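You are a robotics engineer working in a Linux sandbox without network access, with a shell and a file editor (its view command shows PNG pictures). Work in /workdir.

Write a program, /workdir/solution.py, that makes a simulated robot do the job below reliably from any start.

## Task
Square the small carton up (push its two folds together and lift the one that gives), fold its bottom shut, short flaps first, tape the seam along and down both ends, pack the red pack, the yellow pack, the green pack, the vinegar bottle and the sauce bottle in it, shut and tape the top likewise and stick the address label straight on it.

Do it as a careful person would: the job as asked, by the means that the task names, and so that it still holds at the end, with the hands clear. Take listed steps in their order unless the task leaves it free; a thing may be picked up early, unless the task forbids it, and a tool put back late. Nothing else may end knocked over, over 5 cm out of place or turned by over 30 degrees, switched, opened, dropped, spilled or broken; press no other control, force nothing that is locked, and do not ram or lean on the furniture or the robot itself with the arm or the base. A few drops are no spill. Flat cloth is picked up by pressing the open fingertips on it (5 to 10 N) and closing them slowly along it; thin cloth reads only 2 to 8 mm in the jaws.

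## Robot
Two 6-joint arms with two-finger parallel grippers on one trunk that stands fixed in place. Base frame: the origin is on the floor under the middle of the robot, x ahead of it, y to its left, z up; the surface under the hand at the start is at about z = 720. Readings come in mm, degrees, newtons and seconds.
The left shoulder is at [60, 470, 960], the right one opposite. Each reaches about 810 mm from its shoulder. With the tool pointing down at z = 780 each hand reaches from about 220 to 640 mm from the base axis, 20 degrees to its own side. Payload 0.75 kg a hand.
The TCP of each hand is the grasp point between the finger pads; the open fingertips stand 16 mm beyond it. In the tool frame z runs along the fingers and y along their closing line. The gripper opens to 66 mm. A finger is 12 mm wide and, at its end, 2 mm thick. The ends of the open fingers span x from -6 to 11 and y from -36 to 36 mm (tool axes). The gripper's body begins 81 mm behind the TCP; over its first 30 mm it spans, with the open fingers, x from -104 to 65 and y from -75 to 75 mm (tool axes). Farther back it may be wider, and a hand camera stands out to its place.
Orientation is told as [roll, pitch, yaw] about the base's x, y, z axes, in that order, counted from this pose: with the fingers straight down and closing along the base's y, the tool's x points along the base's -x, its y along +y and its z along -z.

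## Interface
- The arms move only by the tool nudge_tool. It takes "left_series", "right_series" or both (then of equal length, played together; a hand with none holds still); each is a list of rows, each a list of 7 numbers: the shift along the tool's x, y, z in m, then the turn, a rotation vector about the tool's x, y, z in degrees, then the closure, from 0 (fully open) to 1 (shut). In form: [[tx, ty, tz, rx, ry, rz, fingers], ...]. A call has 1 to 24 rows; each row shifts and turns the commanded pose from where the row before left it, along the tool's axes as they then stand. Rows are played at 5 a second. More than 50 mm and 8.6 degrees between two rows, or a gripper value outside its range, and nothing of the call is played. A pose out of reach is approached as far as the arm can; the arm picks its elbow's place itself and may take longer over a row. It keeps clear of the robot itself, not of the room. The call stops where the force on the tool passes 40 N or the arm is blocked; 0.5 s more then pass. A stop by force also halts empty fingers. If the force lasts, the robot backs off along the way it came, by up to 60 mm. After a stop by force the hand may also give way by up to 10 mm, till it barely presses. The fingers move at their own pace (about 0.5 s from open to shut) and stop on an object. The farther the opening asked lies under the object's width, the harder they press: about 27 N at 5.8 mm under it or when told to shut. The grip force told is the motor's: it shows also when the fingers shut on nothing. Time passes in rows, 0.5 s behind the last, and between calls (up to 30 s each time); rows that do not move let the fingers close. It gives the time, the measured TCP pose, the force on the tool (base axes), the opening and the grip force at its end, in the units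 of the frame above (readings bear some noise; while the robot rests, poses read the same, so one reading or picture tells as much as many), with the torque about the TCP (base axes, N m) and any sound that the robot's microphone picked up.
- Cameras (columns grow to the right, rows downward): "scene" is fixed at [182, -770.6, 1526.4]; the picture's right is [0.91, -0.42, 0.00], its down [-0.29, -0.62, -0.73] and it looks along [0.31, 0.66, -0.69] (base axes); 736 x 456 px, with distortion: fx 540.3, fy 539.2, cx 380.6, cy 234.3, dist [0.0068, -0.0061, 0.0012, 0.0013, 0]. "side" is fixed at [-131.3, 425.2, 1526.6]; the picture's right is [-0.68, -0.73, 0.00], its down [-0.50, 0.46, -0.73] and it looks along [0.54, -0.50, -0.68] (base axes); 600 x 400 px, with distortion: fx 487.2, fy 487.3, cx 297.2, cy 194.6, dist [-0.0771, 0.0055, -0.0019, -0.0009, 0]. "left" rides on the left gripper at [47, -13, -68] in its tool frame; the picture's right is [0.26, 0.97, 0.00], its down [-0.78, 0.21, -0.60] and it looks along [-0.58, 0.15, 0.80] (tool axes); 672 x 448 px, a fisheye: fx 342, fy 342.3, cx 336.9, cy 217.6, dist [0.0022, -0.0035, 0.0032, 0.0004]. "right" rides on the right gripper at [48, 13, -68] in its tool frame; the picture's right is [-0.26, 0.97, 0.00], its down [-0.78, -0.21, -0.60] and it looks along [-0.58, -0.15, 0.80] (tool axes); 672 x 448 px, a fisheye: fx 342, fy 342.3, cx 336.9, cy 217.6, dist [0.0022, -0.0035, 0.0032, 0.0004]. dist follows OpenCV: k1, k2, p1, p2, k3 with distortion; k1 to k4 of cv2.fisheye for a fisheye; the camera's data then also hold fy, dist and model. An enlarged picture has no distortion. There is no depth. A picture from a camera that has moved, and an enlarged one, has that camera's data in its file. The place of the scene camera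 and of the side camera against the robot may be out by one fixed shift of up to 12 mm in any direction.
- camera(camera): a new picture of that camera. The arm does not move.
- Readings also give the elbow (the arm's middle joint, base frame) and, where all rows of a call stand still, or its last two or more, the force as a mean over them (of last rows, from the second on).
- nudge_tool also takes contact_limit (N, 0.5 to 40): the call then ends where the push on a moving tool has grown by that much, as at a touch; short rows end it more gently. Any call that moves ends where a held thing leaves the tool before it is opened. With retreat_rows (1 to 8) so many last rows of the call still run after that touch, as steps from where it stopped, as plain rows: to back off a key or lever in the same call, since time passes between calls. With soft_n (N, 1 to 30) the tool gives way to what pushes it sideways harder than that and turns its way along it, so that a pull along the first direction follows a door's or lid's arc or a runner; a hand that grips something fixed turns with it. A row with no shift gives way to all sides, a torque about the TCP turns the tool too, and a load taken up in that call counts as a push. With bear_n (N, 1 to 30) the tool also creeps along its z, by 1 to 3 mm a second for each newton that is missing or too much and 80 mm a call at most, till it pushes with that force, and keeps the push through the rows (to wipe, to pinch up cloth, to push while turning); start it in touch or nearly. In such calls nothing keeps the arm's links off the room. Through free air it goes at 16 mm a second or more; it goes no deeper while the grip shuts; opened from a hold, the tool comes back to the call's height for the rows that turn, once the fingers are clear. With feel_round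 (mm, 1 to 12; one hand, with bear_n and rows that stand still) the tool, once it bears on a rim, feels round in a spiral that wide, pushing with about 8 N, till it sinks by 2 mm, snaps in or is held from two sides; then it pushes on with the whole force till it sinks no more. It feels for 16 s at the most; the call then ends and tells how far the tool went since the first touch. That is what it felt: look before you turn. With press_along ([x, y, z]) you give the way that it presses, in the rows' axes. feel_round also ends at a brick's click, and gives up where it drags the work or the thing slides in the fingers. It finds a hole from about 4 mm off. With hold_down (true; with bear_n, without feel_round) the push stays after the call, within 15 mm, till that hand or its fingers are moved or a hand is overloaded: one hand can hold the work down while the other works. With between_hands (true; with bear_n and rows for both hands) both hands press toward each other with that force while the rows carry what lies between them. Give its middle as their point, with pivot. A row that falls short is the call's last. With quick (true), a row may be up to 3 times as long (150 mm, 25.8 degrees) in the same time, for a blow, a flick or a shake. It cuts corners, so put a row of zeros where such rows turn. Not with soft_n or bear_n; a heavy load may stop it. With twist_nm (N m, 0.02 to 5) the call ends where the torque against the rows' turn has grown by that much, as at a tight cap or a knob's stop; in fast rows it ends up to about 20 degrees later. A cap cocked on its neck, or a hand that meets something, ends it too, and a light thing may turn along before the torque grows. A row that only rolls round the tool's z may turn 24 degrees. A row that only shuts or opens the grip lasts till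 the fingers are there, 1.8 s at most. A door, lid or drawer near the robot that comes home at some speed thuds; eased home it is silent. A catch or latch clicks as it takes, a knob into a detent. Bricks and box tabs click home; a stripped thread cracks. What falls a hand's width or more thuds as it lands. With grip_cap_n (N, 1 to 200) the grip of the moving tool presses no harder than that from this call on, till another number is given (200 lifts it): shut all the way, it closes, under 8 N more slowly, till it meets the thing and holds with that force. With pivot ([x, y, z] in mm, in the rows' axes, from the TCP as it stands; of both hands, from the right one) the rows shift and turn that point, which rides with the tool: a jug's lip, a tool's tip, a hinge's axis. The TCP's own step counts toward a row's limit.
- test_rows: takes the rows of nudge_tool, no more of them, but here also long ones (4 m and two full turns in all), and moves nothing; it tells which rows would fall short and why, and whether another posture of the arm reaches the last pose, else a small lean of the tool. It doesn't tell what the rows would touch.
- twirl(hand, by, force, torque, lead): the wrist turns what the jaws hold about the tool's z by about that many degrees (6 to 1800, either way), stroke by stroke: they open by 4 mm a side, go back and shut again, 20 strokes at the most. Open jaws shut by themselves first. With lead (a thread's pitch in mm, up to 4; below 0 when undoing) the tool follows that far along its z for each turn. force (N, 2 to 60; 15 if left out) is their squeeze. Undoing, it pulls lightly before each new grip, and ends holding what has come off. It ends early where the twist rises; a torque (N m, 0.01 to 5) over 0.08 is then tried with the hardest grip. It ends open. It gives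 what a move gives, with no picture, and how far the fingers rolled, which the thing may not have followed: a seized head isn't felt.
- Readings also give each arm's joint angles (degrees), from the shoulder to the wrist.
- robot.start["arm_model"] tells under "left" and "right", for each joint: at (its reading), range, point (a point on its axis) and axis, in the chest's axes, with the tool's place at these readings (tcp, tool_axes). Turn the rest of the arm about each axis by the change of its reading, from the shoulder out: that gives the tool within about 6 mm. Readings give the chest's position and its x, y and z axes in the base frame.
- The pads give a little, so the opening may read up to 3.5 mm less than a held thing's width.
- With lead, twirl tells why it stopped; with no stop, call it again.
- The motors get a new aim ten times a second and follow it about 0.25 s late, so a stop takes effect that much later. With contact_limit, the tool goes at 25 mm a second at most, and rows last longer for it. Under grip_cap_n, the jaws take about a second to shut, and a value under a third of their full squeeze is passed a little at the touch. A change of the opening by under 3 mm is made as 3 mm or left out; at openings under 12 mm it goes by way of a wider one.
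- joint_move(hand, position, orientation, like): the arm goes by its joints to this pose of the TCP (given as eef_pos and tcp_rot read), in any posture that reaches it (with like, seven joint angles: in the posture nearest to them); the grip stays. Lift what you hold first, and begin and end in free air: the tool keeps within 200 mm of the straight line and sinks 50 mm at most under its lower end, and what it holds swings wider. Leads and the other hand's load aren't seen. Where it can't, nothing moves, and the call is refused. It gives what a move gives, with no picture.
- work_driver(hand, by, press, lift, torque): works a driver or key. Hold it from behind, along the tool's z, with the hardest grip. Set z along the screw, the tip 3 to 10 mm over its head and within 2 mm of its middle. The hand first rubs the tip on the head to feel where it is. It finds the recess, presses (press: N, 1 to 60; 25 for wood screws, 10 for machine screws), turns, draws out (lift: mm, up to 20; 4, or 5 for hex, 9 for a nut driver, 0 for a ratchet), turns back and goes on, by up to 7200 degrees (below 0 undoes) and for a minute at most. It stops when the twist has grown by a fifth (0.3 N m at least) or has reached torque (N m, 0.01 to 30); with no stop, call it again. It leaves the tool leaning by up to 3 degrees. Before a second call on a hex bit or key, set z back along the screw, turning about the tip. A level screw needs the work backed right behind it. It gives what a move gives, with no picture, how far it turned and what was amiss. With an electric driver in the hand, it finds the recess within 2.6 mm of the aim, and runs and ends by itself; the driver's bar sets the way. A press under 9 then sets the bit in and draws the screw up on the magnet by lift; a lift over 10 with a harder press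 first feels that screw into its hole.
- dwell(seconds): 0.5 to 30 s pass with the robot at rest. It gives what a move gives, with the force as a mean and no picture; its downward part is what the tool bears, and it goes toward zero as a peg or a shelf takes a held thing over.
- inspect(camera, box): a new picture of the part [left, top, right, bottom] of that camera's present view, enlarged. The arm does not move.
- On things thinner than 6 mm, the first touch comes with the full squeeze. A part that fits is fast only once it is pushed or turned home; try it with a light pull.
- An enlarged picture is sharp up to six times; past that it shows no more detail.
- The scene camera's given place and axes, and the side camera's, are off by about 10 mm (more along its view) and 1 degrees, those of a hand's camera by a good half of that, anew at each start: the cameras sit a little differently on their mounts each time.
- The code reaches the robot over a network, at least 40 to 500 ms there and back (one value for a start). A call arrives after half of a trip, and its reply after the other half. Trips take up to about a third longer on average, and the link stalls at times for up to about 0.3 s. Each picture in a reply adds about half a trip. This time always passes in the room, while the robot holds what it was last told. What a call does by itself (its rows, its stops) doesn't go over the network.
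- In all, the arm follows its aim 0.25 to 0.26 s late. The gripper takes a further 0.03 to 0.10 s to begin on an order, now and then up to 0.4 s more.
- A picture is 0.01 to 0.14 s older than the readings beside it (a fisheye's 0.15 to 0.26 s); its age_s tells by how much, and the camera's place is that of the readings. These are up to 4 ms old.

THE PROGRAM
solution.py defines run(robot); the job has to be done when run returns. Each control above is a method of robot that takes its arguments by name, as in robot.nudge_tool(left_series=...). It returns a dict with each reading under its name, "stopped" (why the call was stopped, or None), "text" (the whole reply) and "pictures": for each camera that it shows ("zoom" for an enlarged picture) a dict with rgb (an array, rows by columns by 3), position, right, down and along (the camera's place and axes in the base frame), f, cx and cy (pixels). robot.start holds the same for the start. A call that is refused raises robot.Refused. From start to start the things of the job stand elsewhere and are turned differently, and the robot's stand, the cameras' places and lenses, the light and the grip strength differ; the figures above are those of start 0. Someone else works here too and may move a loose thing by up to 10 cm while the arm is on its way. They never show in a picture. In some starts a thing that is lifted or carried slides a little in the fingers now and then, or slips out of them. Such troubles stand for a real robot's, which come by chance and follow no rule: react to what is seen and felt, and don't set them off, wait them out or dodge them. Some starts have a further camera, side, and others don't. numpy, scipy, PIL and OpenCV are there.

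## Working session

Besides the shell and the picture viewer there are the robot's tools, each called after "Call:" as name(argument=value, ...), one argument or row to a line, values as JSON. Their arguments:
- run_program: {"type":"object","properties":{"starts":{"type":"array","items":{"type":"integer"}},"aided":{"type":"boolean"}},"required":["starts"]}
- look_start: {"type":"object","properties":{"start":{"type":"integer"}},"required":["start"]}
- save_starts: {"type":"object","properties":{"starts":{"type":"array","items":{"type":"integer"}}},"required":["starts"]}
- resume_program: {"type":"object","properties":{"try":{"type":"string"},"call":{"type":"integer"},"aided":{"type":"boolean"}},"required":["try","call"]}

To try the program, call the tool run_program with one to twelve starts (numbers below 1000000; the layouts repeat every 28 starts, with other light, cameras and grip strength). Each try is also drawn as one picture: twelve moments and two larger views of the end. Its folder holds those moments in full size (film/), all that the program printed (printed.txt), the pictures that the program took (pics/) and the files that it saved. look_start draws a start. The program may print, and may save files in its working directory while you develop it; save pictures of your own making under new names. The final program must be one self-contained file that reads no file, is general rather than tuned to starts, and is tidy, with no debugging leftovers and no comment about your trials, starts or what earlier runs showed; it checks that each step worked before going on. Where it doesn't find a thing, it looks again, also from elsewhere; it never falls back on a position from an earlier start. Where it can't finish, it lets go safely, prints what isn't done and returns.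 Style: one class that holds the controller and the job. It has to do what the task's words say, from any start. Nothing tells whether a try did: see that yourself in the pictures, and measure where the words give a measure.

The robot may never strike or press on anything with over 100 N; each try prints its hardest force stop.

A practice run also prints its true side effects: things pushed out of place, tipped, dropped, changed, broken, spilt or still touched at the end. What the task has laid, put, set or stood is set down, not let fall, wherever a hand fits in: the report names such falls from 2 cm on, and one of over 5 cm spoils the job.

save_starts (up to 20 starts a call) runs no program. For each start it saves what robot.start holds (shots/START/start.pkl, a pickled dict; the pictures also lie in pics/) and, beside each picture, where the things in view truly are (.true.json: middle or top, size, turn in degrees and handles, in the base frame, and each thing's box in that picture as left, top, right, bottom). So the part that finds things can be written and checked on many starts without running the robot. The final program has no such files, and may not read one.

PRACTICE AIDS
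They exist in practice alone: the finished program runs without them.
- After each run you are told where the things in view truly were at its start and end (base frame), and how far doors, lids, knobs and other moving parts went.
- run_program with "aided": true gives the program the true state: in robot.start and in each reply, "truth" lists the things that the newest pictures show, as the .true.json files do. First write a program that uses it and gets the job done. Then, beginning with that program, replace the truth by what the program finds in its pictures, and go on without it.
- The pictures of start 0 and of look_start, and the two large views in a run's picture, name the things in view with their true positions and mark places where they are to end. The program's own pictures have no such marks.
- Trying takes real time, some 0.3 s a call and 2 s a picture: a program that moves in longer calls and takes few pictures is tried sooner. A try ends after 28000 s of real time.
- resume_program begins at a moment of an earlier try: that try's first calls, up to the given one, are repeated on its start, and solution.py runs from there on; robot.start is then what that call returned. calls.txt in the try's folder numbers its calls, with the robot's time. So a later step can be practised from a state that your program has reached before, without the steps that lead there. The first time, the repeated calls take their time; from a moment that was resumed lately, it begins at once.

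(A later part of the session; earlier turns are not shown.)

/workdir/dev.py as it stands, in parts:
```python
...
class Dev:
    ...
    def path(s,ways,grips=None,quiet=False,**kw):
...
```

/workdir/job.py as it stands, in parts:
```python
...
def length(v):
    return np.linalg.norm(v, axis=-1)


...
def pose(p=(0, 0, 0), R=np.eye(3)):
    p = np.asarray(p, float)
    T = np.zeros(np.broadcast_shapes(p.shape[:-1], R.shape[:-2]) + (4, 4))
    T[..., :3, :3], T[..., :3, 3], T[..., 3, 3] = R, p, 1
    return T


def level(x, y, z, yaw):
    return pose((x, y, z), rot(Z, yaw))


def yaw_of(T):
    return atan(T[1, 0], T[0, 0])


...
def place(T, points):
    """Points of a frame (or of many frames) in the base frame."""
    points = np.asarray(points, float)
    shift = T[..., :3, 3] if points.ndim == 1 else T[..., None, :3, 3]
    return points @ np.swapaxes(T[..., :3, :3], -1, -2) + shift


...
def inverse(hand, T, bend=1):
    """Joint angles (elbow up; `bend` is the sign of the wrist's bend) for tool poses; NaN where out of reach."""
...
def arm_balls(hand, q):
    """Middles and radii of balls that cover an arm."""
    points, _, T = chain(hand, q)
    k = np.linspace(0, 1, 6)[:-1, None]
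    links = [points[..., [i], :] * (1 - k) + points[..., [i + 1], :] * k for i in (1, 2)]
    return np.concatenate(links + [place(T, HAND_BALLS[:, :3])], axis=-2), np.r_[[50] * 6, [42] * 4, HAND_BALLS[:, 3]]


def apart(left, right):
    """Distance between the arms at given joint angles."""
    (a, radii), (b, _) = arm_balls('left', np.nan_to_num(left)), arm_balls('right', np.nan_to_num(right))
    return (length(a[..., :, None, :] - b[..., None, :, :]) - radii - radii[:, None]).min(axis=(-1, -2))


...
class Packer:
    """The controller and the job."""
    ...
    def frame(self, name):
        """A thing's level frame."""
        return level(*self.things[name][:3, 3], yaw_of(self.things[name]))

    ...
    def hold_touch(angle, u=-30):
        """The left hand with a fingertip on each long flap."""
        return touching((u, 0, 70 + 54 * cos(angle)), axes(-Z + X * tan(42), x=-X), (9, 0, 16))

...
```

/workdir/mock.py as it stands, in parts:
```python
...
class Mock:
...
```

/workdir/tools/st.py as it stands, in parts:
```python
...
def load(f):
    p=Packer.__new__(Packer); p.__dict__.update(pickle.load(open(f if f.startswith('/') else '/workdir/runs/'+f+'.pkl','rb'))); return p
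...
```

```bash
cd /workdir; cat src/m_flaps.py; cat dv.py | head -150; sed -n 85,100p runs/107_start213/log.txt | cut -c1-200
```

```text
    # ------------------------------------------------------------------ folding the flaps

    @staticmethod
    def flap_touch(hinge, inward, R, tip, angle, radius):
        """Tool pose that puts a fingertip on a flap folded by an angle, that fingertip, and the way it pushes."""
        radial, normal = sin(angle) * inward + cos(angle) * Z, cos(angle) * inward - sin(angle) * Z
        return touching(hinge + radius * radial - 2 * normal, R, tip), tip, normal

    def short_touch(self, hand, angle):
        s = SIDE[hand]
        R = axes(-Z + s * X * tan(25) - s * Y * tan(8), y=-X)
        return self.flap_touch(np.array([-110 * s, 0, 64]), s * X, R, (3, 18 * s, 16), angle, 56 - angle / 45)

    def long_touch(self, hand, angle, opening=36):
        s = SIDE[hand]
        R = axes(-Z - s * Y * tan(22) + s * X * tan(32), y=s * Y)
        return self.flap_touch(np.array([-18 * s, 75 * s, 68]), -s * Y, R, (3, opening / 2, 16), angle, 59 - angle / 13)

    @staticmethod
    def straddle(hand, roll):
        """A hand across a long flap's end: one finger lies on the short flap, the other rolls over the long one."""
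        across = sin(roll) * np.array([-sin(29), 0, cos(29)]) - cos(roll) * Y
        T = touching((75, -42, 63), axes((-cos(29), 0, -sin(29)), y=across), (3, -34, 16))
        return pose(R=rot(Z, 180 * (hand == 'left'))) @ T

    def flap_strokes(self, hand):
        """The poses that a hand goes through in folding the flaps, stroke by stroke."""
        return [[pose(50 * Z) @ self.short_touch(hand, -12)[0], *(self.short_touch(hand, a)[0] for a in (-12, 45, 98))],
                [pose(90 * Z) @ self.straddle(hand, 35), *(self.straddle(hand, roll) for roll in (35, 65, 95)),
                 self.straddle(hand, 62) @ pose(-80 * Z)],
                [pose(55 * Z) @ self.long_touch(hand, 8)[0], *(self.long_touch(hand, a)[0] for a in (8, 45, 90))]]

    def fold_short_flaps(self, box):
        """Both hands crease a short flap each."""
        self.settle({h: box @ self.short_touch(h, -12)[0] for h in HANDS}, tolerance=2)
        for angle in (-4, 4, 12, 20, 28, 36, 44, 52, 60, 75, 90, 97):
            touches = {h: self.short_touch(h, angle) for h in HANDS}
            force = np.interp(angle, [0, 15, 90], [0, 6, 4])
            self.move({h: box @ t[0] for h, t in touches.items()}, rows=3,
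                      push={h: (force * box[:3, :3] @ t[2], t[1]) for h, t in touches.items()})
        self.note('short', frame=box)  # dev
        self.move({h: box @ self.short_touch(h, 45)[0] for h in HANDS}, step=10, push=dict.fromkeys(HANDS, NO_PUSH))
        self.move({h: box @ pose(52 * Z) @ self.short_touch(h, -12)[0] for h in HANDS},
                  opening=dict.fromkeys(HANDS, OPENING), free=True)

    def start_long_flaps(self, box):
        """The hands hold the short flaps down from the ends and roll the long ones half over them."""
        self.come_down({h: pose(32 * Z) @ box @ self.straddle(h, 35) for h in HANDS}, 60, OPENING)
        self.move({h: box @ self.straddle(h, 35) for h in HANDS}, rows=7, push=dict.fromkeys(HANDS, (-13 * Z, TIP)))
        for roll in (50, 62, 72, 82, 89, 95):
            inward = np.interp(roll, [50, 85], [0, 3.5]) * box[:3, 1]
            self.move({h: box @ self.straddle(h, roll) for h in HANDS}, rows=4,
                      push={h: (-SIDE[h] * inward - 14 * Z, TIP) for h in HANDS})
            if roll>70: self.note(('roll',roll), frame=box)  # dev

    def leave_straddle(self, box, hand, roll):
        self.move({hand: box @ self.straddle(hand, roll)}, rows=5, push={hand: (-6 * Z, TIP)})
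        self.move({hand: pose(4 * Z) @ box @ self.straddle(hand, roll)}, rows=3, push={hand: NO_PUSH})
        self.move({hand: self.wanted(hand) @ pose(-80 * Z)}, step=10)
        self.shift({hand: 50 * Z}, free=True)

    def fold_long_flap(self, box, hand):
        """Folds a long flap flat and stays on it. The pad bears down along the flap, so that the box stays."""
        self.come_down({hand: box @ self.long_touch(hand, 8)[0]}, 55, 36)
        angle, extra = 14.0, 0.0
        for _ in range(20):
            angle = min(angle + 9, 90)
            T, tip, normal = self.long_touch(hand, angle)
            normal = box[:3, :3] @ normal
            force = np.interp(angle, [22, 48], [0, 8]) + extra
            down = min(0.6, tan(90 - angle)) * np.cross(SIDE[hand] * box[:3, 0], normal)
            self.move({hand: box @ T}, rows=3, push={hand: (force * (normal + down), tip)})
            at = place(inv(box) @ self.tool(hand), tip)
            reached = atan(75 - SIDE[hand] * at[1], at[2] - 68) + 2
            extra = np.clip(extra + 0.7 * self.shortfall(hand, normal) @ normal, -4, 7)
            self.note(('long', round(angle), round(reached), round(extra)), [hand], frame=box)  # dev
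            if reached > 82:
                break
            angle = min(angle, reached + 2)
        else:
            raise Trouble('a long flap does not fold')
        self.follow({hand: [box @ self.long_touch(hand, 90, width)[0] for width in (30, 24, 18, 12, 12)]},
                    opening={hand: [30, 24, 18, 12, 12]}, push={hand: (-17 * Z, TIP)})

    def fold_flaps(self):
        """Folds the upper flaps, short ones first, and creases them.

        A long flap jams on short ones that have sprung back, so these are held down till it lies over them.
        One hand always holds the box down while the other folds.
        """
        self.bring_to_station()
        box = self.hover('box', {h: pose(50 * Z) @ self.short_touch(h, -12)[0] for h in HANDS}, 36)
        folded = self.flaps[self.upper_end(), 2:].max()
        if folded < 20:
            self.fold_short_flaps(box)
        if folded < 42:
            self.start_long_flaps(box)
        for hand in HANDS:
            if folded < 42:
                self.leave_straddle(box, hand, 62)
            self.note('out', frame=box)  # dev
            self.fold_long_flap(box, hand)
            self.note('flat', frame=box)  # dev
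        for angle, force in ((75, 5), (60, 1), (42, 0)):
            touches = {h: self.long_touch(h, angle, 12) for h in HANDS}
            self.move({h: box @ t[0] for h, t in touches.items()}, rows=4,
                      push={h: (-force * Z, t[1]) for h, t in touches.items()})
            self.note(angle, frame=box)  # dev
        self.move({h: self.wanted(h) @ pose(-60 * Z) for h in HANDS}, free=True)
        self.note_flaps(87, 52)
        self.look_for('box', *HANDS)
        if self.flaps[self.upper_end()].min() < 35:
            raise Trouble('a flap has sprung back')

    @staticmethod
    def hold_touch(angle, u=-30):
        """The left hand with a fingertip on each long flap."""
        return touching((u, 0, 70 + 54 * cos(angle)), axes(-Z + X * tan(42), x=-X), (9, 0, 16))

    def shut_flaps(self):
        """The left hand presses both long flaps shut and stays on them. Returns the box's level frame."""
        box = self.hover('box', {'left': pose(52 * Z) @ self.hold_touch(42)}, OPENING)
        self.settle({'left': pose(12 * Z) @ box @ self.hold_touch(42)}, tolerance=2)
        for angle, force in ((50, 2), (58, 7), (66, 11), (75, 14), (85, 17), (90, 20)):
            self.move({'left': box @ self.hold_touch(angle)}, rows=3, push={'left': (-force * Z, TIP)},
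                      opening={'left': min(OPENING, 150 - 108 * sin(angle))})
        self.note_flaps(90, 90)
        return box
"""Dev harness around job.Packer (not part of the final program)."""
import sys,pickle,os,time,traceback
import numpy as np
np.set_printoptions(precision=1,suppress=True,linewidth=170)
import job
from job import *
def tolog(): sys.stdout=open('log.txt','w',buffering=1)
class Spy:
    """wraps the robot: counts calls, keeps truths"""
    def __init__(s,robot,n=0):
        s.r=robot; s.start=robot.start; s.Refused=robot.Refused; s.T={}; s.n=n; s.note(robot.start)
    def note(s,r):
        s.last=r
        for t in r.get('truth',[]): s.T[t['name']]=t
    def __getattr__(s,k):
        f=getattr(s.r,k)
        def g(**a):
            r=f(**a); s.n+=1; s.note(r)
            if r.get('stopped'): print('   STOP',s.n,r['stopped'][:140])
            for key in r:
                if 'approached' in key: print('   SHORT',s.n,key,r[key])
            return r
        return g
def lv(t,z=TABLE): return level(t['centre'][0],t['centre'][1],z,t['yaw'])
def room(G):
    E=level(G[0,3]-213,G[1,3],TABLE,6.7); C=E@pose((392,235,0))
    return {'far side':E@pose((0,-G[1,3],0)),'card':C,'card top':C}
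def world(T):
    W={'flat carton':lv(T['small carton'])@pose((75,0,0))}
    for n in PACKS+BOTTLES: W[n]=lv(T[n],726)
    W['tray']=lv(T['yellow pack'])@pose((40,0,0)); W['label']=lv(T['address label'],795); W['feeder']=lv(T['address label'])@pose((0,28,0))
    W['gun']=lv(T['red tape gun']) if 'red tape gun' in T else level(W['feeder'][0,3]+20,W['feeder'][1,3]-160,TABLE,12)
    return {**W,**room(W['gun'])}
def world_of(k,T):
    import glob
    F=[f for f in sorted(glob.glob('/workdir/runs/1*_start*/s1.pkl')+glob.glob('/workdir/runs/093_start*/s1.pkl')) if int(f.split('start')[1].split('/')[0])%28==k]
    if F: return pickle.load(open(F[-1],'rb'))['things']
    W=world(T); x=pickle.load(open('/workdir/rooms_raw.pkl','rb'))[k]['far side'][0,3]+5; y=W['gun'][1,3]
    if k==16: x=300
    W['gun']=level(x+215-.115*y,y,TABLE,12); W['far side']=level(x,0,TABLE,6.5); W['card']=W['card top']=level(x+400-.115*(y+245),y+245,TABLE,6); return W
MOCK=bool(os.environ.get('MOCK'))
TRUE={'flat carton':'small carton','box':'small carton','gun':'red tape gun','label':'address label'}
class Dev(Packer):
    def __init__(s,robot,state=None):
        s.V=[]; s.sounds=[]; s.heard=''; s.sunk=0.; s.first=0; s.quiet=False
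        Packer.__init__(s,Spy(robot))
        if state:
            d=pickle.load(open(state,'rb')); s.robot.T={**d.pop('_T'),**s.robot.T}; s.robot.n=d.pop('_n'); s.__dict__.update(d)
            if MOCK: s.robot.r.aim=dict(s.aim)
    def save(s,name):
        d={k:v for k,v in s.__dict__.items() if k not in('robot','V') and not callable(v)}; d['reply']={k:v for k,v in s.reply.items() if k not in('pictures','truth')}
        pickle.dump(dict(d,_T=s.robot.T,_n=s.robot.n),open(name+'.pkl','wb')); pickle.dump(s.V,open('views.pkl','wb'))
    def take(s,r):
        Packer.take(s,r); s.sounds+=[line for line in r['text'].split('\n') if line.startswith('heard')]
    def carton(s):
        T={t['name']:t for t in s.robot.last.get('truth',[])}; sh=lambda n:''.join(w[0] for w in n.split()[2:])
        c=T.get('small carton'); return ' '.join(f"{sh(n)}:{t['now']:.0f}" for n,t in sorted(T.items()) if 'now' in t and 'carton' in n and abs(t['now'])>.5 and sh(n)!='bw')+(f" c{[int(x) for x in c['centre']]} {c['yaw']:.0f} {c['tilt']}" if c else '')
    def note(s,tag,hands=HANDS,frame=None):
        if MOCK: return
        F=frame if frame is not None else s.things.get('box',s.things.get('flat carton',np.eye(4))); R=F[:3,:3].T
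        print('     ',s.robot.n,tag,*[f"{h[0]} e{R@(s.tool(h)-s.wanted(h))[:3,3]} F{(R@s.reply[h+'_force']).round().astype(int)}" for h in hands],'|',s.carton(),*s.sounds); s.sounds=[]
    def gunnote(s,tag,box,grip):
        if MOCK: return
        t=s.tool('right'); R=box[:3,:3].T
        print('     ',s.robot.n,*(tag if isinstance(tag,tuple) else [tag]),"roller",place(inv(box)@t@inv(grip),ROLLER),'F',(R@s.reply['right_force']).round().astype(int),'w',s.reply['right_width'],'|',s.carton()[-22:],*s.sounds); s.sounds=[]
    def view_of(s,hand,pic):
        v=Packer.view_of(s,hand,pic); v['n']=s.robot.n
        if not MOCK: s.V.append(dict({k:x for k,x in v.items() if k not in('rgb','image')},gains=s.gains[hand],things=dict(s.things),flaps=s.flaps.copy(),shear=s.shear,taken=dict(s.taken),shapes=dict(s.shapes),truth={t['name']:t for t in s.robot.last.get('truth',[])},step=s.first))
        return v
    def survey(s):
        if MOCK:
            s.swing({h:np.array(q,float) for h,q in zip(HANDS,SURVEY[-1])}); s.things=world_of(s.robot.r.k,s.robot.T)
            s.seat={h:pose([47,-13*SIDE[h],-68],axes([-.58,.15*SIDE[h],.8],x=np.array([.26*SIDE[h],.97,0]))) for h in HANDS}; return
        s.side='side' in s.robot.start['pictures']; Packer.survey(s); print('zero',*[s.zero[h] for h in HANDS])
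    def calibrate(s,V):
        n=Packer.calibrate(s,V); s.V[-len(V):]=[dict(o,**{k:v[k] for k in('pose','tool','joints')}) for o,v in zip(s.V[-len(V):],V)]; print('agreeing',n); return n
    def fit(s,name,views,guess,slack,spread=None):
        if MOCK: return guess,np.zeros(9),1.
        r=Packer.fit(s,name,views,guess,slack,spread); s.lastviews=[v['n'] for v in views]; return r
    def find(s,name,*a):
        if MOCK: s.support=1
        return True if MOCK else Packer.find(s,name,*a)
    def roll_tape(s,box,way,until=None):
        r=Packer.roll_tape(s,box,way,until)
        if MOCK: s.silence=[0]
        return MOCK or r
    def touch_down(s,*h):
        if not MOCK: return Packer.touch_down(s,*h)
        s.shift(dict.fromkeys(h,-18*Z))
    def has_lost(s,h): return False if MOCK else Packer.has_lost(s,h)
    def is_taped(s): return True if MOCK else Packer.is_taped(s)
    def tapenote(s,facing,box,way):
        if facing and way[0][0]==way[1][0]:
            m=np.fmax.reduce(likeness(seen_at(facing,place(box,[(way[0][0],0,z) for z in range(66,-10,-4)])),'tape')); print('   tail',[v['n'] for v in facing],''.join('?' if np.isnan(x) else str(min(9,int(x*10))) for x in m))
    def adopt(s,name,T,ch,sup):
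        if MOCK: return True
        old=s.things.get(name); ok=Packer.adopt(s,name,T,ch,sup); t=s.robot.T.get(TRUE.get(name,name)); out=f"   {'saw' if ok else 'MISS'} {name} {s.lastviews[-3:]} {sup:.2f} at {T[:3,3].round().astype(int)} {yaw_of(T):.0f}"
        if old is not None: out+=f" moved {(T-old)[:3,3]} {wrap(yaw_of(T)-yaw_of(old),180):.1f}"
        if t:
            c=place(T,{'box':(0,75,0),'flat carton':(-75,0,2)}.get(name,s.shapes[name][1])); out+=f" err {c-t['centre']} {0 if name in BOTTLES else wrap(yaw_of(T)-t['yaw'],180):.1f}"
        if name=='box': out+=f" sh {s.shear:.0f} {s.flaps.ravel().round().astype(int)} | {s.carton().split(' c[')[0]}"
        print(out,*s.sounds); s.sounds=[]; return ok
    def seize(s,hand,name,grip,points,widths): Packer.seize(s,hand,name,grip,points,(0,99) if MOCK else widths)
    def inhand(s,hand):
        if not MOCK and s.taken[hand][0]!='gun': s.photos(hand); print('   inhand',s.robot.n,s.reply[hand+'_width'])
    def packed_check(s,name):
        if MOCK: return
        v=s.photos('right'); T,_,sup=s.fit(name,v,s.things[name],0,(5,5,3,0,6,4)); t=s.robot.T.get(name)
        print('   packed',name,s.robot.n,'%.2f'%sup,(inv(s.things[name])@T)[:3,3],'true',place(inv(s.frame('box')),t['centre']),t['tilt'])
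    def see(s,tag,at):
        if not MOCK and tag in('hover','out','free'): s.photos('right')
        s.lab(tag,at,HANDS)
    def lab(p,tag,F,hands=('right',)):
        if MOCK: return
        if tag=='off': p.photos('right')
        t={t['name']:t for t in p.robot.last.get('truth',[])}.get('address label')
        print('     ',p.robot.n,tag,*([place(inv(F),t['centre']),'yaw',round(wrap(t['yaw']-yaw_of(F))),'tilt',t['tilt'],t['foot_top_z']] if t else []),*[f"{h[0]} e{F[:3,:3].T@(p.tool(h)-p.wanted(h))[:3,3]} w{p.reply[h+'_width']}" for h in hands],*p.sounds); p.sounds=[]
    def open_sleeve(s,st,h):
        if MOCK:
            F=s.things['flat carton']; o=s.tool; s.tool=s.wanted
            try: return Packer.open_sleeve(s,st,h)
            finally: del s.tool
        return Packer.open_sleeve(s,st,h)
    def go(s,last=99,tries=4):
        S=s.steps()
        while s.first<min(last,len(S)):
            title,step,needs=S[s.first]; print(f'== {s.first} {title} call {s.robot.n} t {s.reply["t"]:.0f} cpu {time.process_time():.0f}'); s.save(f's{s.first}'); left=[tries]
            def counted():
                left[0]-=1
                try: step()
                except Exception as e:
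                    if not isinstance(e,Trouble): traceback.print_exc(file=sys.stdout)
                    print('   at call',s.robot.n,'in',' < '.join(f.name for f in traceback.extract_tb(e.__traceback__)[:0:-1]))
                    if left[0]<=0: print('GIVEN UP',title,e); raise SystemExit
                    raise
            try: ok=s.attempt(title,counted,needs)
            except SystemExit: ok=False
            if not ok: print('FAILED',title); s.save('sx'); return
            s.first+=1
        print(f'== end call {s.robot.n} t {s.reply["t"]:.0f} cpu {time.process_time():.0f}'); s.save(f's{s.first}')
def guard(f):
    def run(robot):
        if not MOCK: tolog()
        try: f(robot)
        except Exception: traceback.print_exc(file=sys.stdout)
    return run
def fixedpix(pic,P):
    d=np.array(P,float)-pic['position']; z=d@pic['along']; return np.array([pic['cx']+pic['f']*(d@pic['right'])/z,pic['cy']+pic['f']*(d@pic['down'])/z]),z
def zoomat(p,cam,P,r):
    if MOCK: return
      210 ('long', 23, 22, 1) r e[ 0.8 -0.7  0.1] F[-1 -5  0] | bbf:90 btf:1 fbf:26 lbf:90 lw:90 rbf:90 rw:90 c[327, -147, 864] -43 90
      211 ('long', 32, 31, 2) r e[ 0.9 -1.3 -1.2] F[-2 -6  2] | bbf:90 btf:2 fbf:35 lbf:90 lw:90 rbf:90 rw:90 c[328, -147, 864] -43 90
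      212 ('long', 41, 43, -1) r e[ 0.9  0.1 -2.3] F[-1 -7  4] | bbf:90 btf:2 fbf:46 lbf:90 lw:90 rbf:90 rw:90 c[328, -146, 864] -43 90
      213 ('long', 50, 52, -2) r e[ 0.9 -0.4 -2.3] F[-1 -6  6] | bbf:90 btf:2 fbf:55 lbf:90 lw:90 rbf:90 rw:90 c[328, -146, 864] -43 90
      214 ('long', 59, 59, -2) r e[ 0.7 -1.4 -0.8] F[-1 -6  6] | bbf:90 btf:2 fbf:62 lbf:90 lw:90 rbf:90 rw:90 c[328, -146, 864] -43 90
      215 ('long', 68, 68, -2) r e[ 0.9 -1.2 -0.7] F[-1 -6  5] | bbf:90 btf:2 fbf:71 lbf:90 lw:90 rbf:90 rw:90 c[328, -146, 864] -43 90
      216 ('long', 77, 77, -2) r e[ 1.3 -0.7  0. ] F[ 0 -1  7] | bbf:90 btf:3 fbf:80 lbf:90 lw:90 rbf:90 rw:90 c[329, -146, 864] -43 90
      217 ('long', 86, 85, -2) r e[ 1.1 -0.8  0.5] F[2 1 7] | bbf:90 btf:3 fbf:88 lbf:90 lw:90 rbf:90 rw:90 c[329, -146, 864] -43 90
      218 flat l e[-0.5  1.5  2.5] F[ 3 -1 17] r e[1.  0.3 2.4] F[ 2  5 14] | bbf:90 btf:1 fbf:90 lbf:90 lw:90 rbf:90 rw:90 c[327, -147, 864] -43 90
      219 75 l e[-2.5  0.5 -2.9] F[-2  1 -1] r e[ 1.4 -1.  -2.6] F[0 0 0] | bbf:82 btf:1 fbf:82 lbf:89 lw:90 rbf:89 rw:90 c[326, -148, 864] -44 90
      220 60 l e[-0.   2.5 -0.6] F[ 1  0 -2] r e[1.3 0.8 1. ] F[0 2 0] | bbf:65 btf:2 fbf:66 lbf:88 lw:90 rbf:88 rw:90 c[327, -147, 864] -44 90
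      221 42 l e[-0.7 -0.2 -0.1] F[ 1  1 -2] r e[ 0.6 -0.3 -0.1] F[ 1  5 -1] | bbf:52 btf:1 fbf:53 lbf:87 lw:90 rbf:87 rw:90 c[327, -147, 864] -44 90
   saw box [225, 226] 0.25 at [383 -88 863] -43 moved [ 0.8 -3.3  0.7] -1.9 err [ 5.7  3.3 -1.2] 1.4 sh 0 [-3  0 -1  0 87 87 49 50] | bbf:50 fbf:49 lbf:87 lw:90 rbf:87 rw:90
== 4 taping the bottom call 226 t 406 cpu 51
room 8 0
   saw gun [232] 0.25 at [ 542 -482  717] 13 moved [ 1.1  1.8 -0.6] -0.5 err [ 6.9  7.7 -2.6] 1.2
```

```bash
cd /workdir; cat > /tmp/ap.py <<'E'
import sys,pickle,glob,os
sys.path.insert(0,'/workdir'); os.environ['MOCK']='1'
import numpy as np, mock
from job import *
np.set_printoptions(precision=1,suppress=True,linewidth=170)
for d in sorted(glob.glob('runs/10[5-7]_start*')):
    f=[d+'/'+x for x in('s14.pkl','sx.pkl') if os.path.exists(d+'/'+x)]
    if not f: continue
    S=pickle.load(open(f[0],'rb'))
    if not S.get('laying'): continue
    p=Packer(mock.Mock(0)); p.__dict__.update({k:v for k,v in S.items() if k[0]!='_'})
    if 'sx' in f[0]:
        p.things['box']=pickle.load(open(d+'/s13.pkl','rb'))['things']['box']
        if '201' in d: p.things['box']=level(370,-92,791,-41)
    way,bend,at=p.laying; box=p.frame('box')
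    u,w,_=place(at,(0,12,0)); hold=box@pose(w*Y)@p.hold_touch(90,u)
    ql=inverse('left',np.array([hold,pose(8*Z)@hold,pose(38*Z)@hold])); qr=inverse('right',box@way[-2],bend)
    (a,radii),(b,_)=arm_balls('left',ql[0]),arm_balls('right',qr)
    D=length(a[:,None]-b[None])-radii-radii[:,None]; i,j=np.unravel_index(D.argmin(),D.shape)
    print(d[5:],S.get('dbg'),bend,at[:2,3],round(yaw_of(at)),apart(ql,qr),(i,j),apart(ql[0],inverse('right',box@way[-1],bend)).round(),qr)
E
python3 /tmp/ap.py; grep -h -E "^label" runs/10[2-7]_start*/log.txt | sort | uniq -c | sort -rn | head -30
```

```text
107_start196 (0, 1, 20, 16, 44) 1 [ 0. 33.] 90 [23.3 22.3 27.3] (np.int64(19), np.int64(19)) 55.0 [ 22.5  45.9  63.9  41.3  95.8 146.7]
107_start198 (0, 1, 23, 16, 32) 1 [ 0. 33.] 90 [23.3 22.3 27.3] (np.int64(19), np.int64(19)) 55.0 [ 23.6  45.3  64.6  42.6  93.6 148.8]
107_start200 (0, 1, 21, 16, 32) 1 [ 0. 33.] 90 [23.3 22.3 27.3] (np.int64(19), np.int64(19)) 55.0 [ 25.9  44.4  66.2  43.5  91.5 150.1]
107_start201 (40, 1, 2, 9, 55) 1 [  0. -33.] -90 [-39.1 -34.8 -39.9] (np.int64(14), np.int64(18)) -34.0 [ 77.6  21.9 117.1 -81.8  54.7  70.9]
107_start202 (20, 1, 24, 13, 44) 1 [  0. -33.] 90 [22.7 21.8 27.1] (np.int64(19), np.int64(19)) 53.0 [ 23.5  45.8  65.9  31.  109.3 145.1]
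107_start205 (0, 1, 33, 16, 44) 1 [ 0. 33.] 90 [23.3 22.3 27.3] (np.int64(19), np.int64(19)) 55.0 [ 29.   54.4  47.   43.4  99.7 155. ]
107_start206 (0, 1, 22, 16, 44) 1 [ 0. 33.] 90 [23.3 22.3 27.3] (np.int64(19), np.int64(19)) 55.0 [ 25.4  44.5  66.6  43.1  91.9 149. ]
107_start208 (0, 1, 22, 16, 44) 1 [ 0. 33.] 90 [23.3 22.3 27.3] (np.int64(19), np.int64(19)) 55.0 [ 24.3  43.1  69.3  42.8  91.3 147.7]
107_start210 (0, 1, 33, 16, 44) 1 [ 0. 33.] 90 [23.3 22.3 27.3] (np.int64(19), np.int64(19)) 55.0 [ 30.7  46.1  63.3  45.2  89.2 154.2]
107_start211 (0, 1, 23, 16, 44) 1 [ 0. 33.] 90 [23.3 22.3 27.3] (np.int64(19), np.int64(19)) 55.0 [ 23.9  42.7  69.9  42.6  91.6 147.2]
107_start212 (40, -1, 22, 9, 55) 1 [ 0. 33.] -90 [-40.7 -35.  -36.5] (np.int64(14), np.int64(17)) -36.0 [  62.7   25.5  110.3  -89.    45.3 -114.2]
      3 label (0, 1, 33, 16, 44)
      2 label (0, 1, 25, 16, 44)
      2 label (0, 1, 22, 16, 44)
      2 label (0, 1, 21, 16, 32)
      2 label (0, 1, 20, 16, 44)
      1 label (40, 1, 2, 9, 55)
      1 label (40, -1, 22, 9, 55)
      1 label (20, 1, 24, 13, 44)
      1 label (0, 1, 30, 16, 44)
      1 label (0, 1, 23, 16, 44)
      1 label (0, 1, 23, 16, 32)
      1 label (0, -1, 20, 16, 32)
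      1 label (-20, 1, 22, 13, 55)
```

```bash
cd /workdir; for s in 200 210 196 198 202 205 206 208 211; do echo "=== $s"; grep -n -i -E "trouble|STOP|SHORT |BARRED|MISS|GIVEN|FAILED|while|Error|stuck|^label|at call|^room|^station" runs/107_start$s/log.txt | grep -v -E "^[0-9]+:      " | cut -c1-170; done; ls runs/107_start201 runs/107_start201/film
```

```text
=== 200
51:station [ 340. -100.  -41.] 16
75:room 3 31
76:station [ 340. -100.  -41.] 31
87:room 18 0
119:room 6 0
165:station [ 370. -130.  -41.] 15
191:room 27 0
215:room 26 0
242:room 26 0
267:room 26 0
291:room 26 0
313:room 26 0
346:room 27 0
391:label (0, 1, 21, 16, 32)
393:   SHORT 1028 right hand out of reach, approached as far as the arm can row 2 (row 2: the arm would meet the robot's body; short by 3.0 mm and 0.0 degrees)
394:   BARRED 1028
397:   SHORT 1038 right hand out of reach, approached as far as the arm can row 1 (row 1: the arm would meet the robot's body; short by 5.0 mm and 1.0 degrees)
398:   at call 1038 in drive < follow < move < settle < peel_label < take_label < stick_label
399:Trouble in sticking the label on: a move fell short
403:label (0, 1, 21, 16, 32)
415:stuck 0.66 [-3.4  1.4 -4.3] 0.3
=== 210
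50:station [ 340. -100.  -41.] 18
75:room 21 0
107:room 19 0
146:   STOP 346 stopped in row 1 (right hand): the force on the tool passed its limit at 44 N (the readings are from after the stop); the commanded pose is 
147:   at call 346 in drive < follow < move < shift < touch_down < touch_down < put < put_back < tape_seam
148:Trouble in taping the bottom: a move ended early (stopped in row 1 (right hand): the force on the tool passed its limit at 44 N (the readings are from after the stop)
154:   STOP 366 stopped in row 1 (right hand): the force on the tool passed its limit at 48 N (the readings are from after the stop); the commanded pose is 
155:While letting go: a move ended early (stopped in row 1 (right hand): the force on the tool passed its limit at 48 N (the readings are from after the stop); the comman
164:room 22 0
212:station [355. -85. -41.] 7
239:room 27 0
275:room 27 0
310:room 27 0
344:room 27 0
368:room 27 0
393:room 27 0
425:room 27 0
470:label (0, 1, 33, 16, 44)
480:stuck 0.71 [-2.6 -4.5 -5. ] -0.5
=== 196
48:station [ 370. -100.  -41.] 22
63:room 20 0
95:room 16 0
144:station [ 385. -160.  -41.] 16
170:room 24 0
196:room 24 0
223:room 24 0
250:room 24 0
274:room 24 0
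299:room 24 0
331:room 23 0
379:label (0, 1, 20, 16, 44)
391:stuck 0.67 [-1.3 -3.  -2.5] 0.4
=== 198
51:station [ 370. -100.  -41.] 21
66:room 19 0
99:room 16 0
145:station [ 385. -145.  -41.] 14
171:room 28 0
196:room 28 0
222:room 28 0
248:room 28 0
271:room 27 0
297:room 27 0
330:room 25 0
376:label (0, 1, 23, 16, 32)
382:   BARRED 993
389:stuck 0.71 [-3.3  0.1 -4.6] 0.7
=== 202
51:station [385. -85. -41.] 20
66:room 18 0
99:room 20 0
145:station [ 385. -160.  -41.] 16
171:room 26 0
197:room 26 0
223:room 26 0
248:room 26 0
275:room 26 0
300:room 26 0
333:room 26 0
380:label (20, 1, 24, 13, 44)
390:stuck 0.71 [-0.3 -1.9 -2.9] -0.9
=== 205
50:station [ 355. -100.  -41.] 15
65:room 27 0
97:room 26 0
144:station [ 385. -100.  -36.] 8
171:room 20 0
197:room 20 0
222:room 20 0
245:room 20 0
269:room 20 0
295:room 20 0
327:room 22 0
374:label (0, 1, 33, 16, 44)
384:stuck 0.71 [-1.6 -2.7 -6.4] -0.2
386:   STOP 1028 stopped in row 7 (right hand): the arm was blocked; the commanded pose is now the measured one
387:   at call 1028 in drive < swing < travel < rest
388:Trouble in drawing the hands clear: a move ended early (stopped in row 7 (right hand): the arm was blocked; the commanded pose is now the measured one)
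=== 206
49:station [ 340. -100.  -41.] 23
64:room 27 0
97:room 27 0
143:station [ 370. -130.  -41.] 12
169:room 32 0
194:room 32 0
220:room 32 0
245:room 32 0
268:room 32 0
294:room 32 0
327:room 30 0
371:label (0, 1, 22, 16, 44)
383:stuck 0.70 [ 0.7 -5.4 -4. ] -0.9
=== 208
49:station [ 340. -100.  -41.] 15
73:room 20 0
106:room 6 0
152:station [ 370. -145.  -41.] 15
178:room 30 0
200:room 30 0
226:room 30 0
249:room 30 0
273:room 30 0
299:room 30 0
332:room 31 0
378:label (0, 1, 22, 16, 44)
384:   BARRED 1018
385:   BARRED 1018
386:   BARRED 1018
387:   BARRED 1018
388:   at call 1018 in travel < lay_label < stick_label
389:Trouble in sticking the label on: no clear way for the right arm
390:   BARRED 1023
391:   BARRED 1023
392:   BARRED 1023
393:   BARRED 1023
394:While letting go: no clear way for the right arm
395:   BARRED 1023
396:   BARRED 1023
397:   BARRED 1023
405:stuck 0.67 [ 0.3 -3.7 -1.9] 0.1
=== 211
49:station [ 340. -100.  -41.] 16
64:room 27 0
97:room 30 0
144:station [ 370. -145.  -41.] 18
170:room 30 0
195:room 30 0
220:room 30 0
244:room 30 0
269:room 30 0
292:room 30 0
324:room 30 0
369:label (0, 1, 23, 16, 44)
379:stuck 0.69 [-3.4 -2.5 -4.5] 0.3
runs/107_start201:
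calls.txt
film
film.png
log.txt
pics
printed.txt
s0.pkl
s1.pkl
s10.pkl
s11.pkl
s12.pkl
s13.pkl
s2.pkl
s3.pkl
s4.pkl
s5.pkl
s6.pkl
s7.pkl
s8.pkl
s9.pkl
solution.py
sx.pkl
views.pkl

runs/107_start201/film:
00_0s.png
01_40s.png
02_125s.png
03_180s.png
04_280s.png
05_387s.png
06_605s.png
07_831s.png
08_1024s.png
09_1196s.png
10_1474s.png
11_1639s.png
```

```bash
cd /workdir; sed -n 132,164p runs/107_start210/log.txt | cut -c1-200; echo; sed -n 372,392p runs/107_start205/log.txt | cut -c1-220; echo; sed -n 376,407p runs/107_start208/log.txt | cut -c1-200; echo; sed -n 388,417p runs/107_start200/log.txt | cut -c1-200; grep -n -i -E "refus" runs/107_start208/calls.txt | cut -c1-400 | head; sed -n 1015,1030p runs/107_start208/calls.txt | cut -c1-300
```

```text
      316 [-124   55   30    7    0] 3 roller [-117.2   -0.9   59.8] F [-16   6  -4] w 23.3 | 287, -157, 864] -43 90 heard: rip
      317 [-124   52   30    8    0] 4 roller [-116.8    0.4   57.7] F [-13   4  -4] w 23.3 | 287, -157, 864] -43 90
      318 [-124    6   30    8    0] 4 roller [-116.4   -0.3   14.4] F [-11   1  -2] w 23.3 | 287, -157, 864] -43 90 heard: rip
silence 61
      319 [-124    8   38    7    0] 5 roller [-114.    -1.1   13.8] F [-15   6  -4] w 23.3 | 287, -157, 864] -43 90
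      320 [-124   10   46    7    0] 5 roller [-112.6   -0.4   19.8] F [-14   6  -3] w 23.3 | 287, -157, 864] -43 90 heard: snap
      321 [-142   14   52    0    0] 0 roller [-139.3    2.5   10.5] F [-2  1 -7] w 23.0 | 287, -157, 864] -43 90
      322 [-146   70   54    0    0] 0 roller [-145.5   -1.1   65.9] F [ 3 -4 -7] w 23.0 | 287, -157, 864] -43 90
      323 [-136  116   62    0    0] 0 roller [-134.     1.8  112.4] F [ 0  0 -5] w 23.0 | 287, -157, 864] -43 90
      341 touch r e[ 0.7  0.3 -1.9] F[-2  0  1] | ftf:2 rbf:90 rw:90 c[288, -157, 864] -43 90
      342 touch r e[ 1.7  0.6 -2.6] F[-1  1  0] | ftf:2 rbf:90 rw:90 c[288, -157, 864] -43 90
      343 touch r e[ 1.7  1.  -2.1] F[-2  1  0] | ftf:2 rbf:90 rw:90 c[288, -157, 864] -43 90
      344 touch r e[ 1.3  1.3 -2. ] F[-1  1  0] | ftf:2 rbf:90 rw:90 c[288, -157, 864] -43 90
      345 touch r e[ 1.9  1.7 -4.1] F[ -4   5 -15] | ftf:2 rbf:90 rw:90 c[288, -157, 864] -43 90
   STOP 346 stopped in row 1 (right hand): the force on the tool passed its limit at 44 N (the readings are from after the stop); the commanded pose is 
   at call 346 in drive < follow < move < shift < touch_down < touch_down < put < put_back < tape_seam
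Trouble in taping the bottom: a move ended early (stopped in row 1 (right hand): the force on the tool passed its limit at 44 N (the readings are from after the stop); the commanded pose is now the me
      361 touch r e[ 0.4  0.3 -0.3] F[-2  1  1] | fbf:90 ftf:2 rbf:90 rw:90 c[288, -157, 864] -43 90
      362 touch r e[ 0.6  0.6 -0.4] F[-1  1  1] | fbf:90 ftf:2 rbf:90 rw:90 c[288, -157, 864] -43 90
      363 touch r e[0.7 0.6 0.1] F[-1  1  1] | fbf:90 ftf:2 rbf:90 rw:90 c[288, -157, 864] -43 90
      364 touch r e[ 0.9  0.7 -1.6] F[-1  4 -5] | fbf:90 ftf:2 rbf:90 rw:90 c[288, -157, 864] -43 90
      365 touch r e[ 1.6  1.2 -4.5] F[ -8   7 -29] | fbf:90 ftf:2 rbf:90 rw:90 c[288, -157, 864] -43 90
   STOP 366 stopped in row 1 (right hand): the force on the tool passed its limit at 48 N (the readings are from after the stop); the commanded pose is 
While letting go: a move ended early (stopped in row 1 (right hand): the force on the tool passed its limit at 48 N (the readings are from after the stop); the commanded pose is now the measured one)
      379 touch r e[ 0.3 -0.   0. ] F[-2  1  0] | ftf:2 rbf:90 rw:90 c[288, -157, 864] -43 90
      380 touch r e[ 0.1 -0.1  0.1] F[-1  1  1] | ftf:2 rbf:90 rw:90 c[288, -157, 864] -43 90
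      381 touch r e[-0.1  0.1  0.2] F[-2  1  1] | ftf:2 rbf:90 rw:90 c[288, -157, 864] -43 90
      382 touch r e[-0.  -0.  -1.1] F[ -4   3 -10] | ftf:2 rbf:90 rw:90 c[288, -157, 864] -43 90
      383 touch r e[ 1.   0.7 -4.5] F[ -7   7 -30] | ftf:2 rbf:90 rw:90 c[288, -157, 864] -43 90
      384 ('down', 0) r e[-0.1 -0.2 -0.8] F[ 2 -2  2] | ftf:2 rbf:90 rw:90 c[288, -157, 864] -43 90
   saw box [391, 392] 0.27 at [ 340 -104  865] -43 moved [ 2.1 -1.1 -0.8] 0.7 err [ 1.1 -2.1  0.8] 0.1 sh 0 [-3  0  0 -1 90 90 90 90] | bbf:90 fbf:90 lbf:90 lw:90 rbf:90 rw:90
   saw gun [396, 399] 0.20 at [ 473 -475  722] 11 moved [ 5.3  4.3 -0.6] 0.7 err [-8.4 -3.3  1.7] 0.0
room 22 0

== 13 sticking the label on call 935 t 1419 cpu 105
   saw label [939, 942] 0.44 at [ 461 -309  799] -84 moved [-0.9 -0.8  2.7] -0.2 err [3.8 2.8 4.3] 0.5
label (0, 1, 33, 16, 44)
   saw label [948] 0.45 at [ 461 -309  797] -85 moved [-0.2  0.7 -2.5] -0.1 err [3.6 3.4 1.8] 0.5
      951 shut [ 6.1 -4.2 10.2] yaw 0 tilt 4 [795.0, 819.0] r e[1.6 0.  0.2] w0.1
      957 off [  3.6 -51.2  85.2] yaw 0 tilt 46 [843.0, 921.0] r e[0.2 0.6 2. ] w0.1
bed 0.18
      969 hover [-5.5 13.8 42.7] yaw 0 tilt 52 [865.0, 952.0] l e[-0.5  3.4  2. ] w65.9 r e[-0.4 -0.1 -0.6] w0.1
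      978 held [-4.5  0.7  9.7] yaw 0 tilt 10 [860.0, 892.0] l e[ 1.8  2.2 -5.3] w39.8 r e[-0.3 -1.6 -2.7] w0.1
      982 out [-4.6 -4.3 -3.3] yaw 0 tilt 2 [860.0, 867.0] l e[ 1.8  1.8 -5.4] w40.0 r e[-0.6 -0.9 -0.4] w12.0
      987 free [-4.6 -4.3 -6.3] yaw 0 tilt 0 [860.0, 860.0] l e[-0.   0.2  0.1] w65.9 r e[-0.3 -1.4  0.1] w12.0
      1024 done [-4.6 -4.3 -6.3] yaw 0 tilt 0 [860.0, 860.0] l e[-0.4  2.6  0.6] w65.9 r e[ 24.4  -7.2 -13.5] w50.1
stuck 0.71 [-1.6 -2.7 -6.4] -0.2
== 14 drawing the hands clear call 1027 t 1560 cpu 110
   STOP 1028 stopped in row 7 (right hand): the arm was blocked; the commanded pose is now the measured one
   at call 1028 in drive < swing < travel < rest
Trouble in drawing the hands clear: a move ended early (stopped in row 7 (right hand): the arm was blocked; the commanded pose is now the measured one)
== end call 1034 t 1574 cpu 110

== 13 sticking the label on call 983 t 1464 cpu 97
   saw label [987, 990] 0.40 at [ 469 -453  796] -91 moved [ 0.3 -0.2  1.5] 0.0 err [2.2 3.3 1.5] 0.6
label (0, 1, 22, 16, 44)
   leap right 992 [  7.   -8.6 153.6  21.2 -17.  -96.2] [ 0.1 -0.3  0.1  0.7  0.3 -0.9]
   saw label [998] 0.46 at [ 470 -451  797] -91 moved [0.7 1.2 0.3] 0.0 err [2.9 4.5 1.7] 0.6
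      1004 shut [ 4.6 -4.8 10.3] yaw -1 tilt 3 [795.0, 819.0] r e[ 0.5 -2.5 -1.5] w0.0
      1010 off [  3.8 -49.8  88.3] yaw -1 tilt 46 [846.0, 923.0] r e[-0.6  0.9  3.2] w0.0
bed 0.11
   BARRED 1018
   BARRED 1018
   BARRED 1018
   BARRED 1018
   at call 1018 in travel < lay_label < stick_label
Trouble in sticking the label on: no clear way for the right arm
   BARRED 1023
   BARRED 1023
   BARRED 1023
   BARRED 1023
While letting go: no clear way for the right arm
   BARRED 1023
   BARRED 1023
   BARRED 1023
   leap right 1024 [  9.  -31.4 111.7 118.9  15.4  75.8] [ 0.4  0.1 -0.2 -0.4 -0.6  0.6]
   saw box [1028, 1029] 0.26 at [ 373 -145  792] -42 moved [-0.3 -0.3 -1.6] -0.6 err [-0.3  0.2  2.4] 0.2 sh 0 [90 90 90 90 90 90 90 90] | btf:90 fbf:90 ftf:90 lbf:90 ltf:90 lw:89 rtf:90 rw:89
      1037 hover [ 0.3 13.3 43.6] yaw 0 tilt 53 [862.0, 950.0] l e[ 0.7  1.3 -1. ] w66.0 r e[ 0.1 -0.1 -0. ] w0.0
      1047 held [-0.4 -0.8 12.6] yaw 0 tilt 6 [860.0, 890.0] l e[ 1.   1.1 -1.9] w39.8 r e[-0.7 -2.9 -2. ] w0.0
      1051 out [-0.  -5.8  0.6] yaw 0 tilt 2 [860.0, 865.0] l e[ 0.9  0.9 -2.1] w40.2 r e[ 0.7 -0.9 -0. ] w12.0
      1056 free [-0.  -5.8 -2.4] yaw 0 tilt 0 [860.0, 860.0] l e[-1.  -0.4 -1.2] w66.0 r e[-0.5 -1.8  0.7] w12.0
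      1088 done [-0.  -5.8 -2.4] yaw 0 tilt 0 [860.0, 860.0] l e[-1.3  2.  -0.9] w66.0 r e[-0.3 -0.4 -1.6] w49.9
stuck 0.67 [ 0.3 -3.7 -1.9] 0.1
== 14 drawing the hands clear call 1091 t 1645 cpu 106
== end call 1092 t 1647 cpu 106

taped [1. 1. 1.]
== 13 sticking the label on call 1017 t 1603 cpu 101
   saw label [1021, 1024] 0.40 at [ 436 -371  802] -75 moved [-0.6 -0.5  1.7] 0.2 err [3.4 1.1 6.7] 0.0
label (0, 1, 21, 16, 32)
   leap right 1026 [  9.3  -4.2 153.7   7.5 -16.5 -69. ] [ 0.  -0.1  0.2  0.6 -0.1 -0.8]
   SHORT 1028 right hand out of reach, approached as far as the arm can row 2 (row 2: the arm would meet the robot's body; short by 3.0 mm and 0.0 degrees)
   BARRED 1028
   leap right 1031 [ 20.3  -8.1 139.6  -2.5  15.8 -40.3] [-0.2 -0.2  0.1  0.1 -0.1 -0. ]
   leap right 1034 [ 17.8  -6.5 154.5  -0.8 -18.  -66.7] [-0.2  0.3  0.1 -0.1 -0.1  0.2]
   SHORT 1038 right hand out of reach, approached as far as the arm can row 1 (row 1: the arm would meet the robot's body; short by 5.0 mm and 1.0 degrees)
   at call 1038 in drive < follow < move < settle < peel_label < take_label < stick_label
Trouble in sticking the label on: a move fell short
   leap right 1044 [ 20.   -9.2 139.4   0.2  15.7 -35.3] [-0.1 -0.1  0.1 -0.6 -0.4  0.4]
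   saw box [1048, 1049] 0.23 at [ 373 -128  795] -42 moved [-0.   0.9 -2.3] 0.9 err [ 3.6 -0.   5.4] 1.1 sh 0 [90 90 90 90 90 90 90 90] | btf:90 ftf:90 ltf:90 lw:89 rtf:90 rw:89
   saw label [1054, 1057] 0.39 at [ 436 -371  802] -75 moved [-0.  -0.2  0.4] -0.0 err [3.4 0.9 7. ] -0.0
label (0, 1, 21, 16, 32)
   leap right 1059 [  9.2  -4.4 153.7   7.5 -16.3 -68.9] [ 0.1 -0.4  0.3  1.5  0.1 -1.4]
   saw label [1064] 0.38 at [ 436 -372  802] -75 moved [-0.3 -0.7 -0.2] -0.2 err [3.1 0.3 6.9] -0.2
      1070 shut [-0.3 -2.1  3.1] yaw 0 tilt 5 [795.0, 815.0] r e[ 1.2 -0.3  1.6] w0.0
      1076 off [  0.8 -44.8  83.1] yaw 0 tilt 39 [852.0, 918.0] r e[2.3 0.6 4.1] w0.0
bed 0.18
   leap right 1083 [ 24.  -19.4 134.4  -2.2  16.8 -55.6] [ 0.4 -0.1  0.1 -1.1 -0.4  1.3]
      1097 hover [-6.2 19.3 37.6] yaw 0 tilt 51 [860.0, 945.0] l e[-0.1  2.8  0.5] w66.0 r e[-0.7 -0.3 -1.4] w0.0
      1106 held [-6.2  7.3  7.6] yaw 0 tilt 2 [860.0, 887.0] l e[ 1.8  1.6 -0.1] w39.8 r e[-0.7 -0.5 -0.9] w0.0
      1110 out [-6.4  3.  -5.4] yaw 0 tilt 1 [860.0, 861.0] l e[ 1.6  1.3 -0.3] w39.8 r e[ 0.7 -0.4  1.6] w11.9
      1115 free [-6.4  3.  -5.4] yaw 0 tilt 0 [860.0, 860.0] l e[-0.8  0.5  0.4] w66.0 r e[0.7 0.3 2.1] w11.9
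      1146 done [-7.1  2.4 -5.4] yaw 0 tilt 0 [860.0, 860.0] l e[-1.4  3.1  0.5] w66.0 r e[ 0.4  0.6 -1.7] w50.0
stuck 0.66 [-3.4  1.4 -4.3] 0.3
== 14 drawing the hands clear call 1149 t 1813 cpu 112
== end call 1150 t 1815 cpu 112
1015 1518.4 s nudge_tool
1016 1524.1 s nudge_tool
1017 1526.0 s nudge_tool
1018 1527.4 s nudge_tool
1019 1529.7 s nudge_tool
1020 1532.0 s nudge_tool
1021 1534.4 s nudge_tool
1022 1535.6 s nudge_tool
1023 1537.3 s nudge_tool
1024 1540.5 s joint_move
1025 1545.9 s nudge_tool
1026 1549.6 s nudge_tool
1027 1550.6 s nudge_tool
1028 1550.8 s camera
1029 1551.2 s camera
1030 1555.5 s nudge_tool
```

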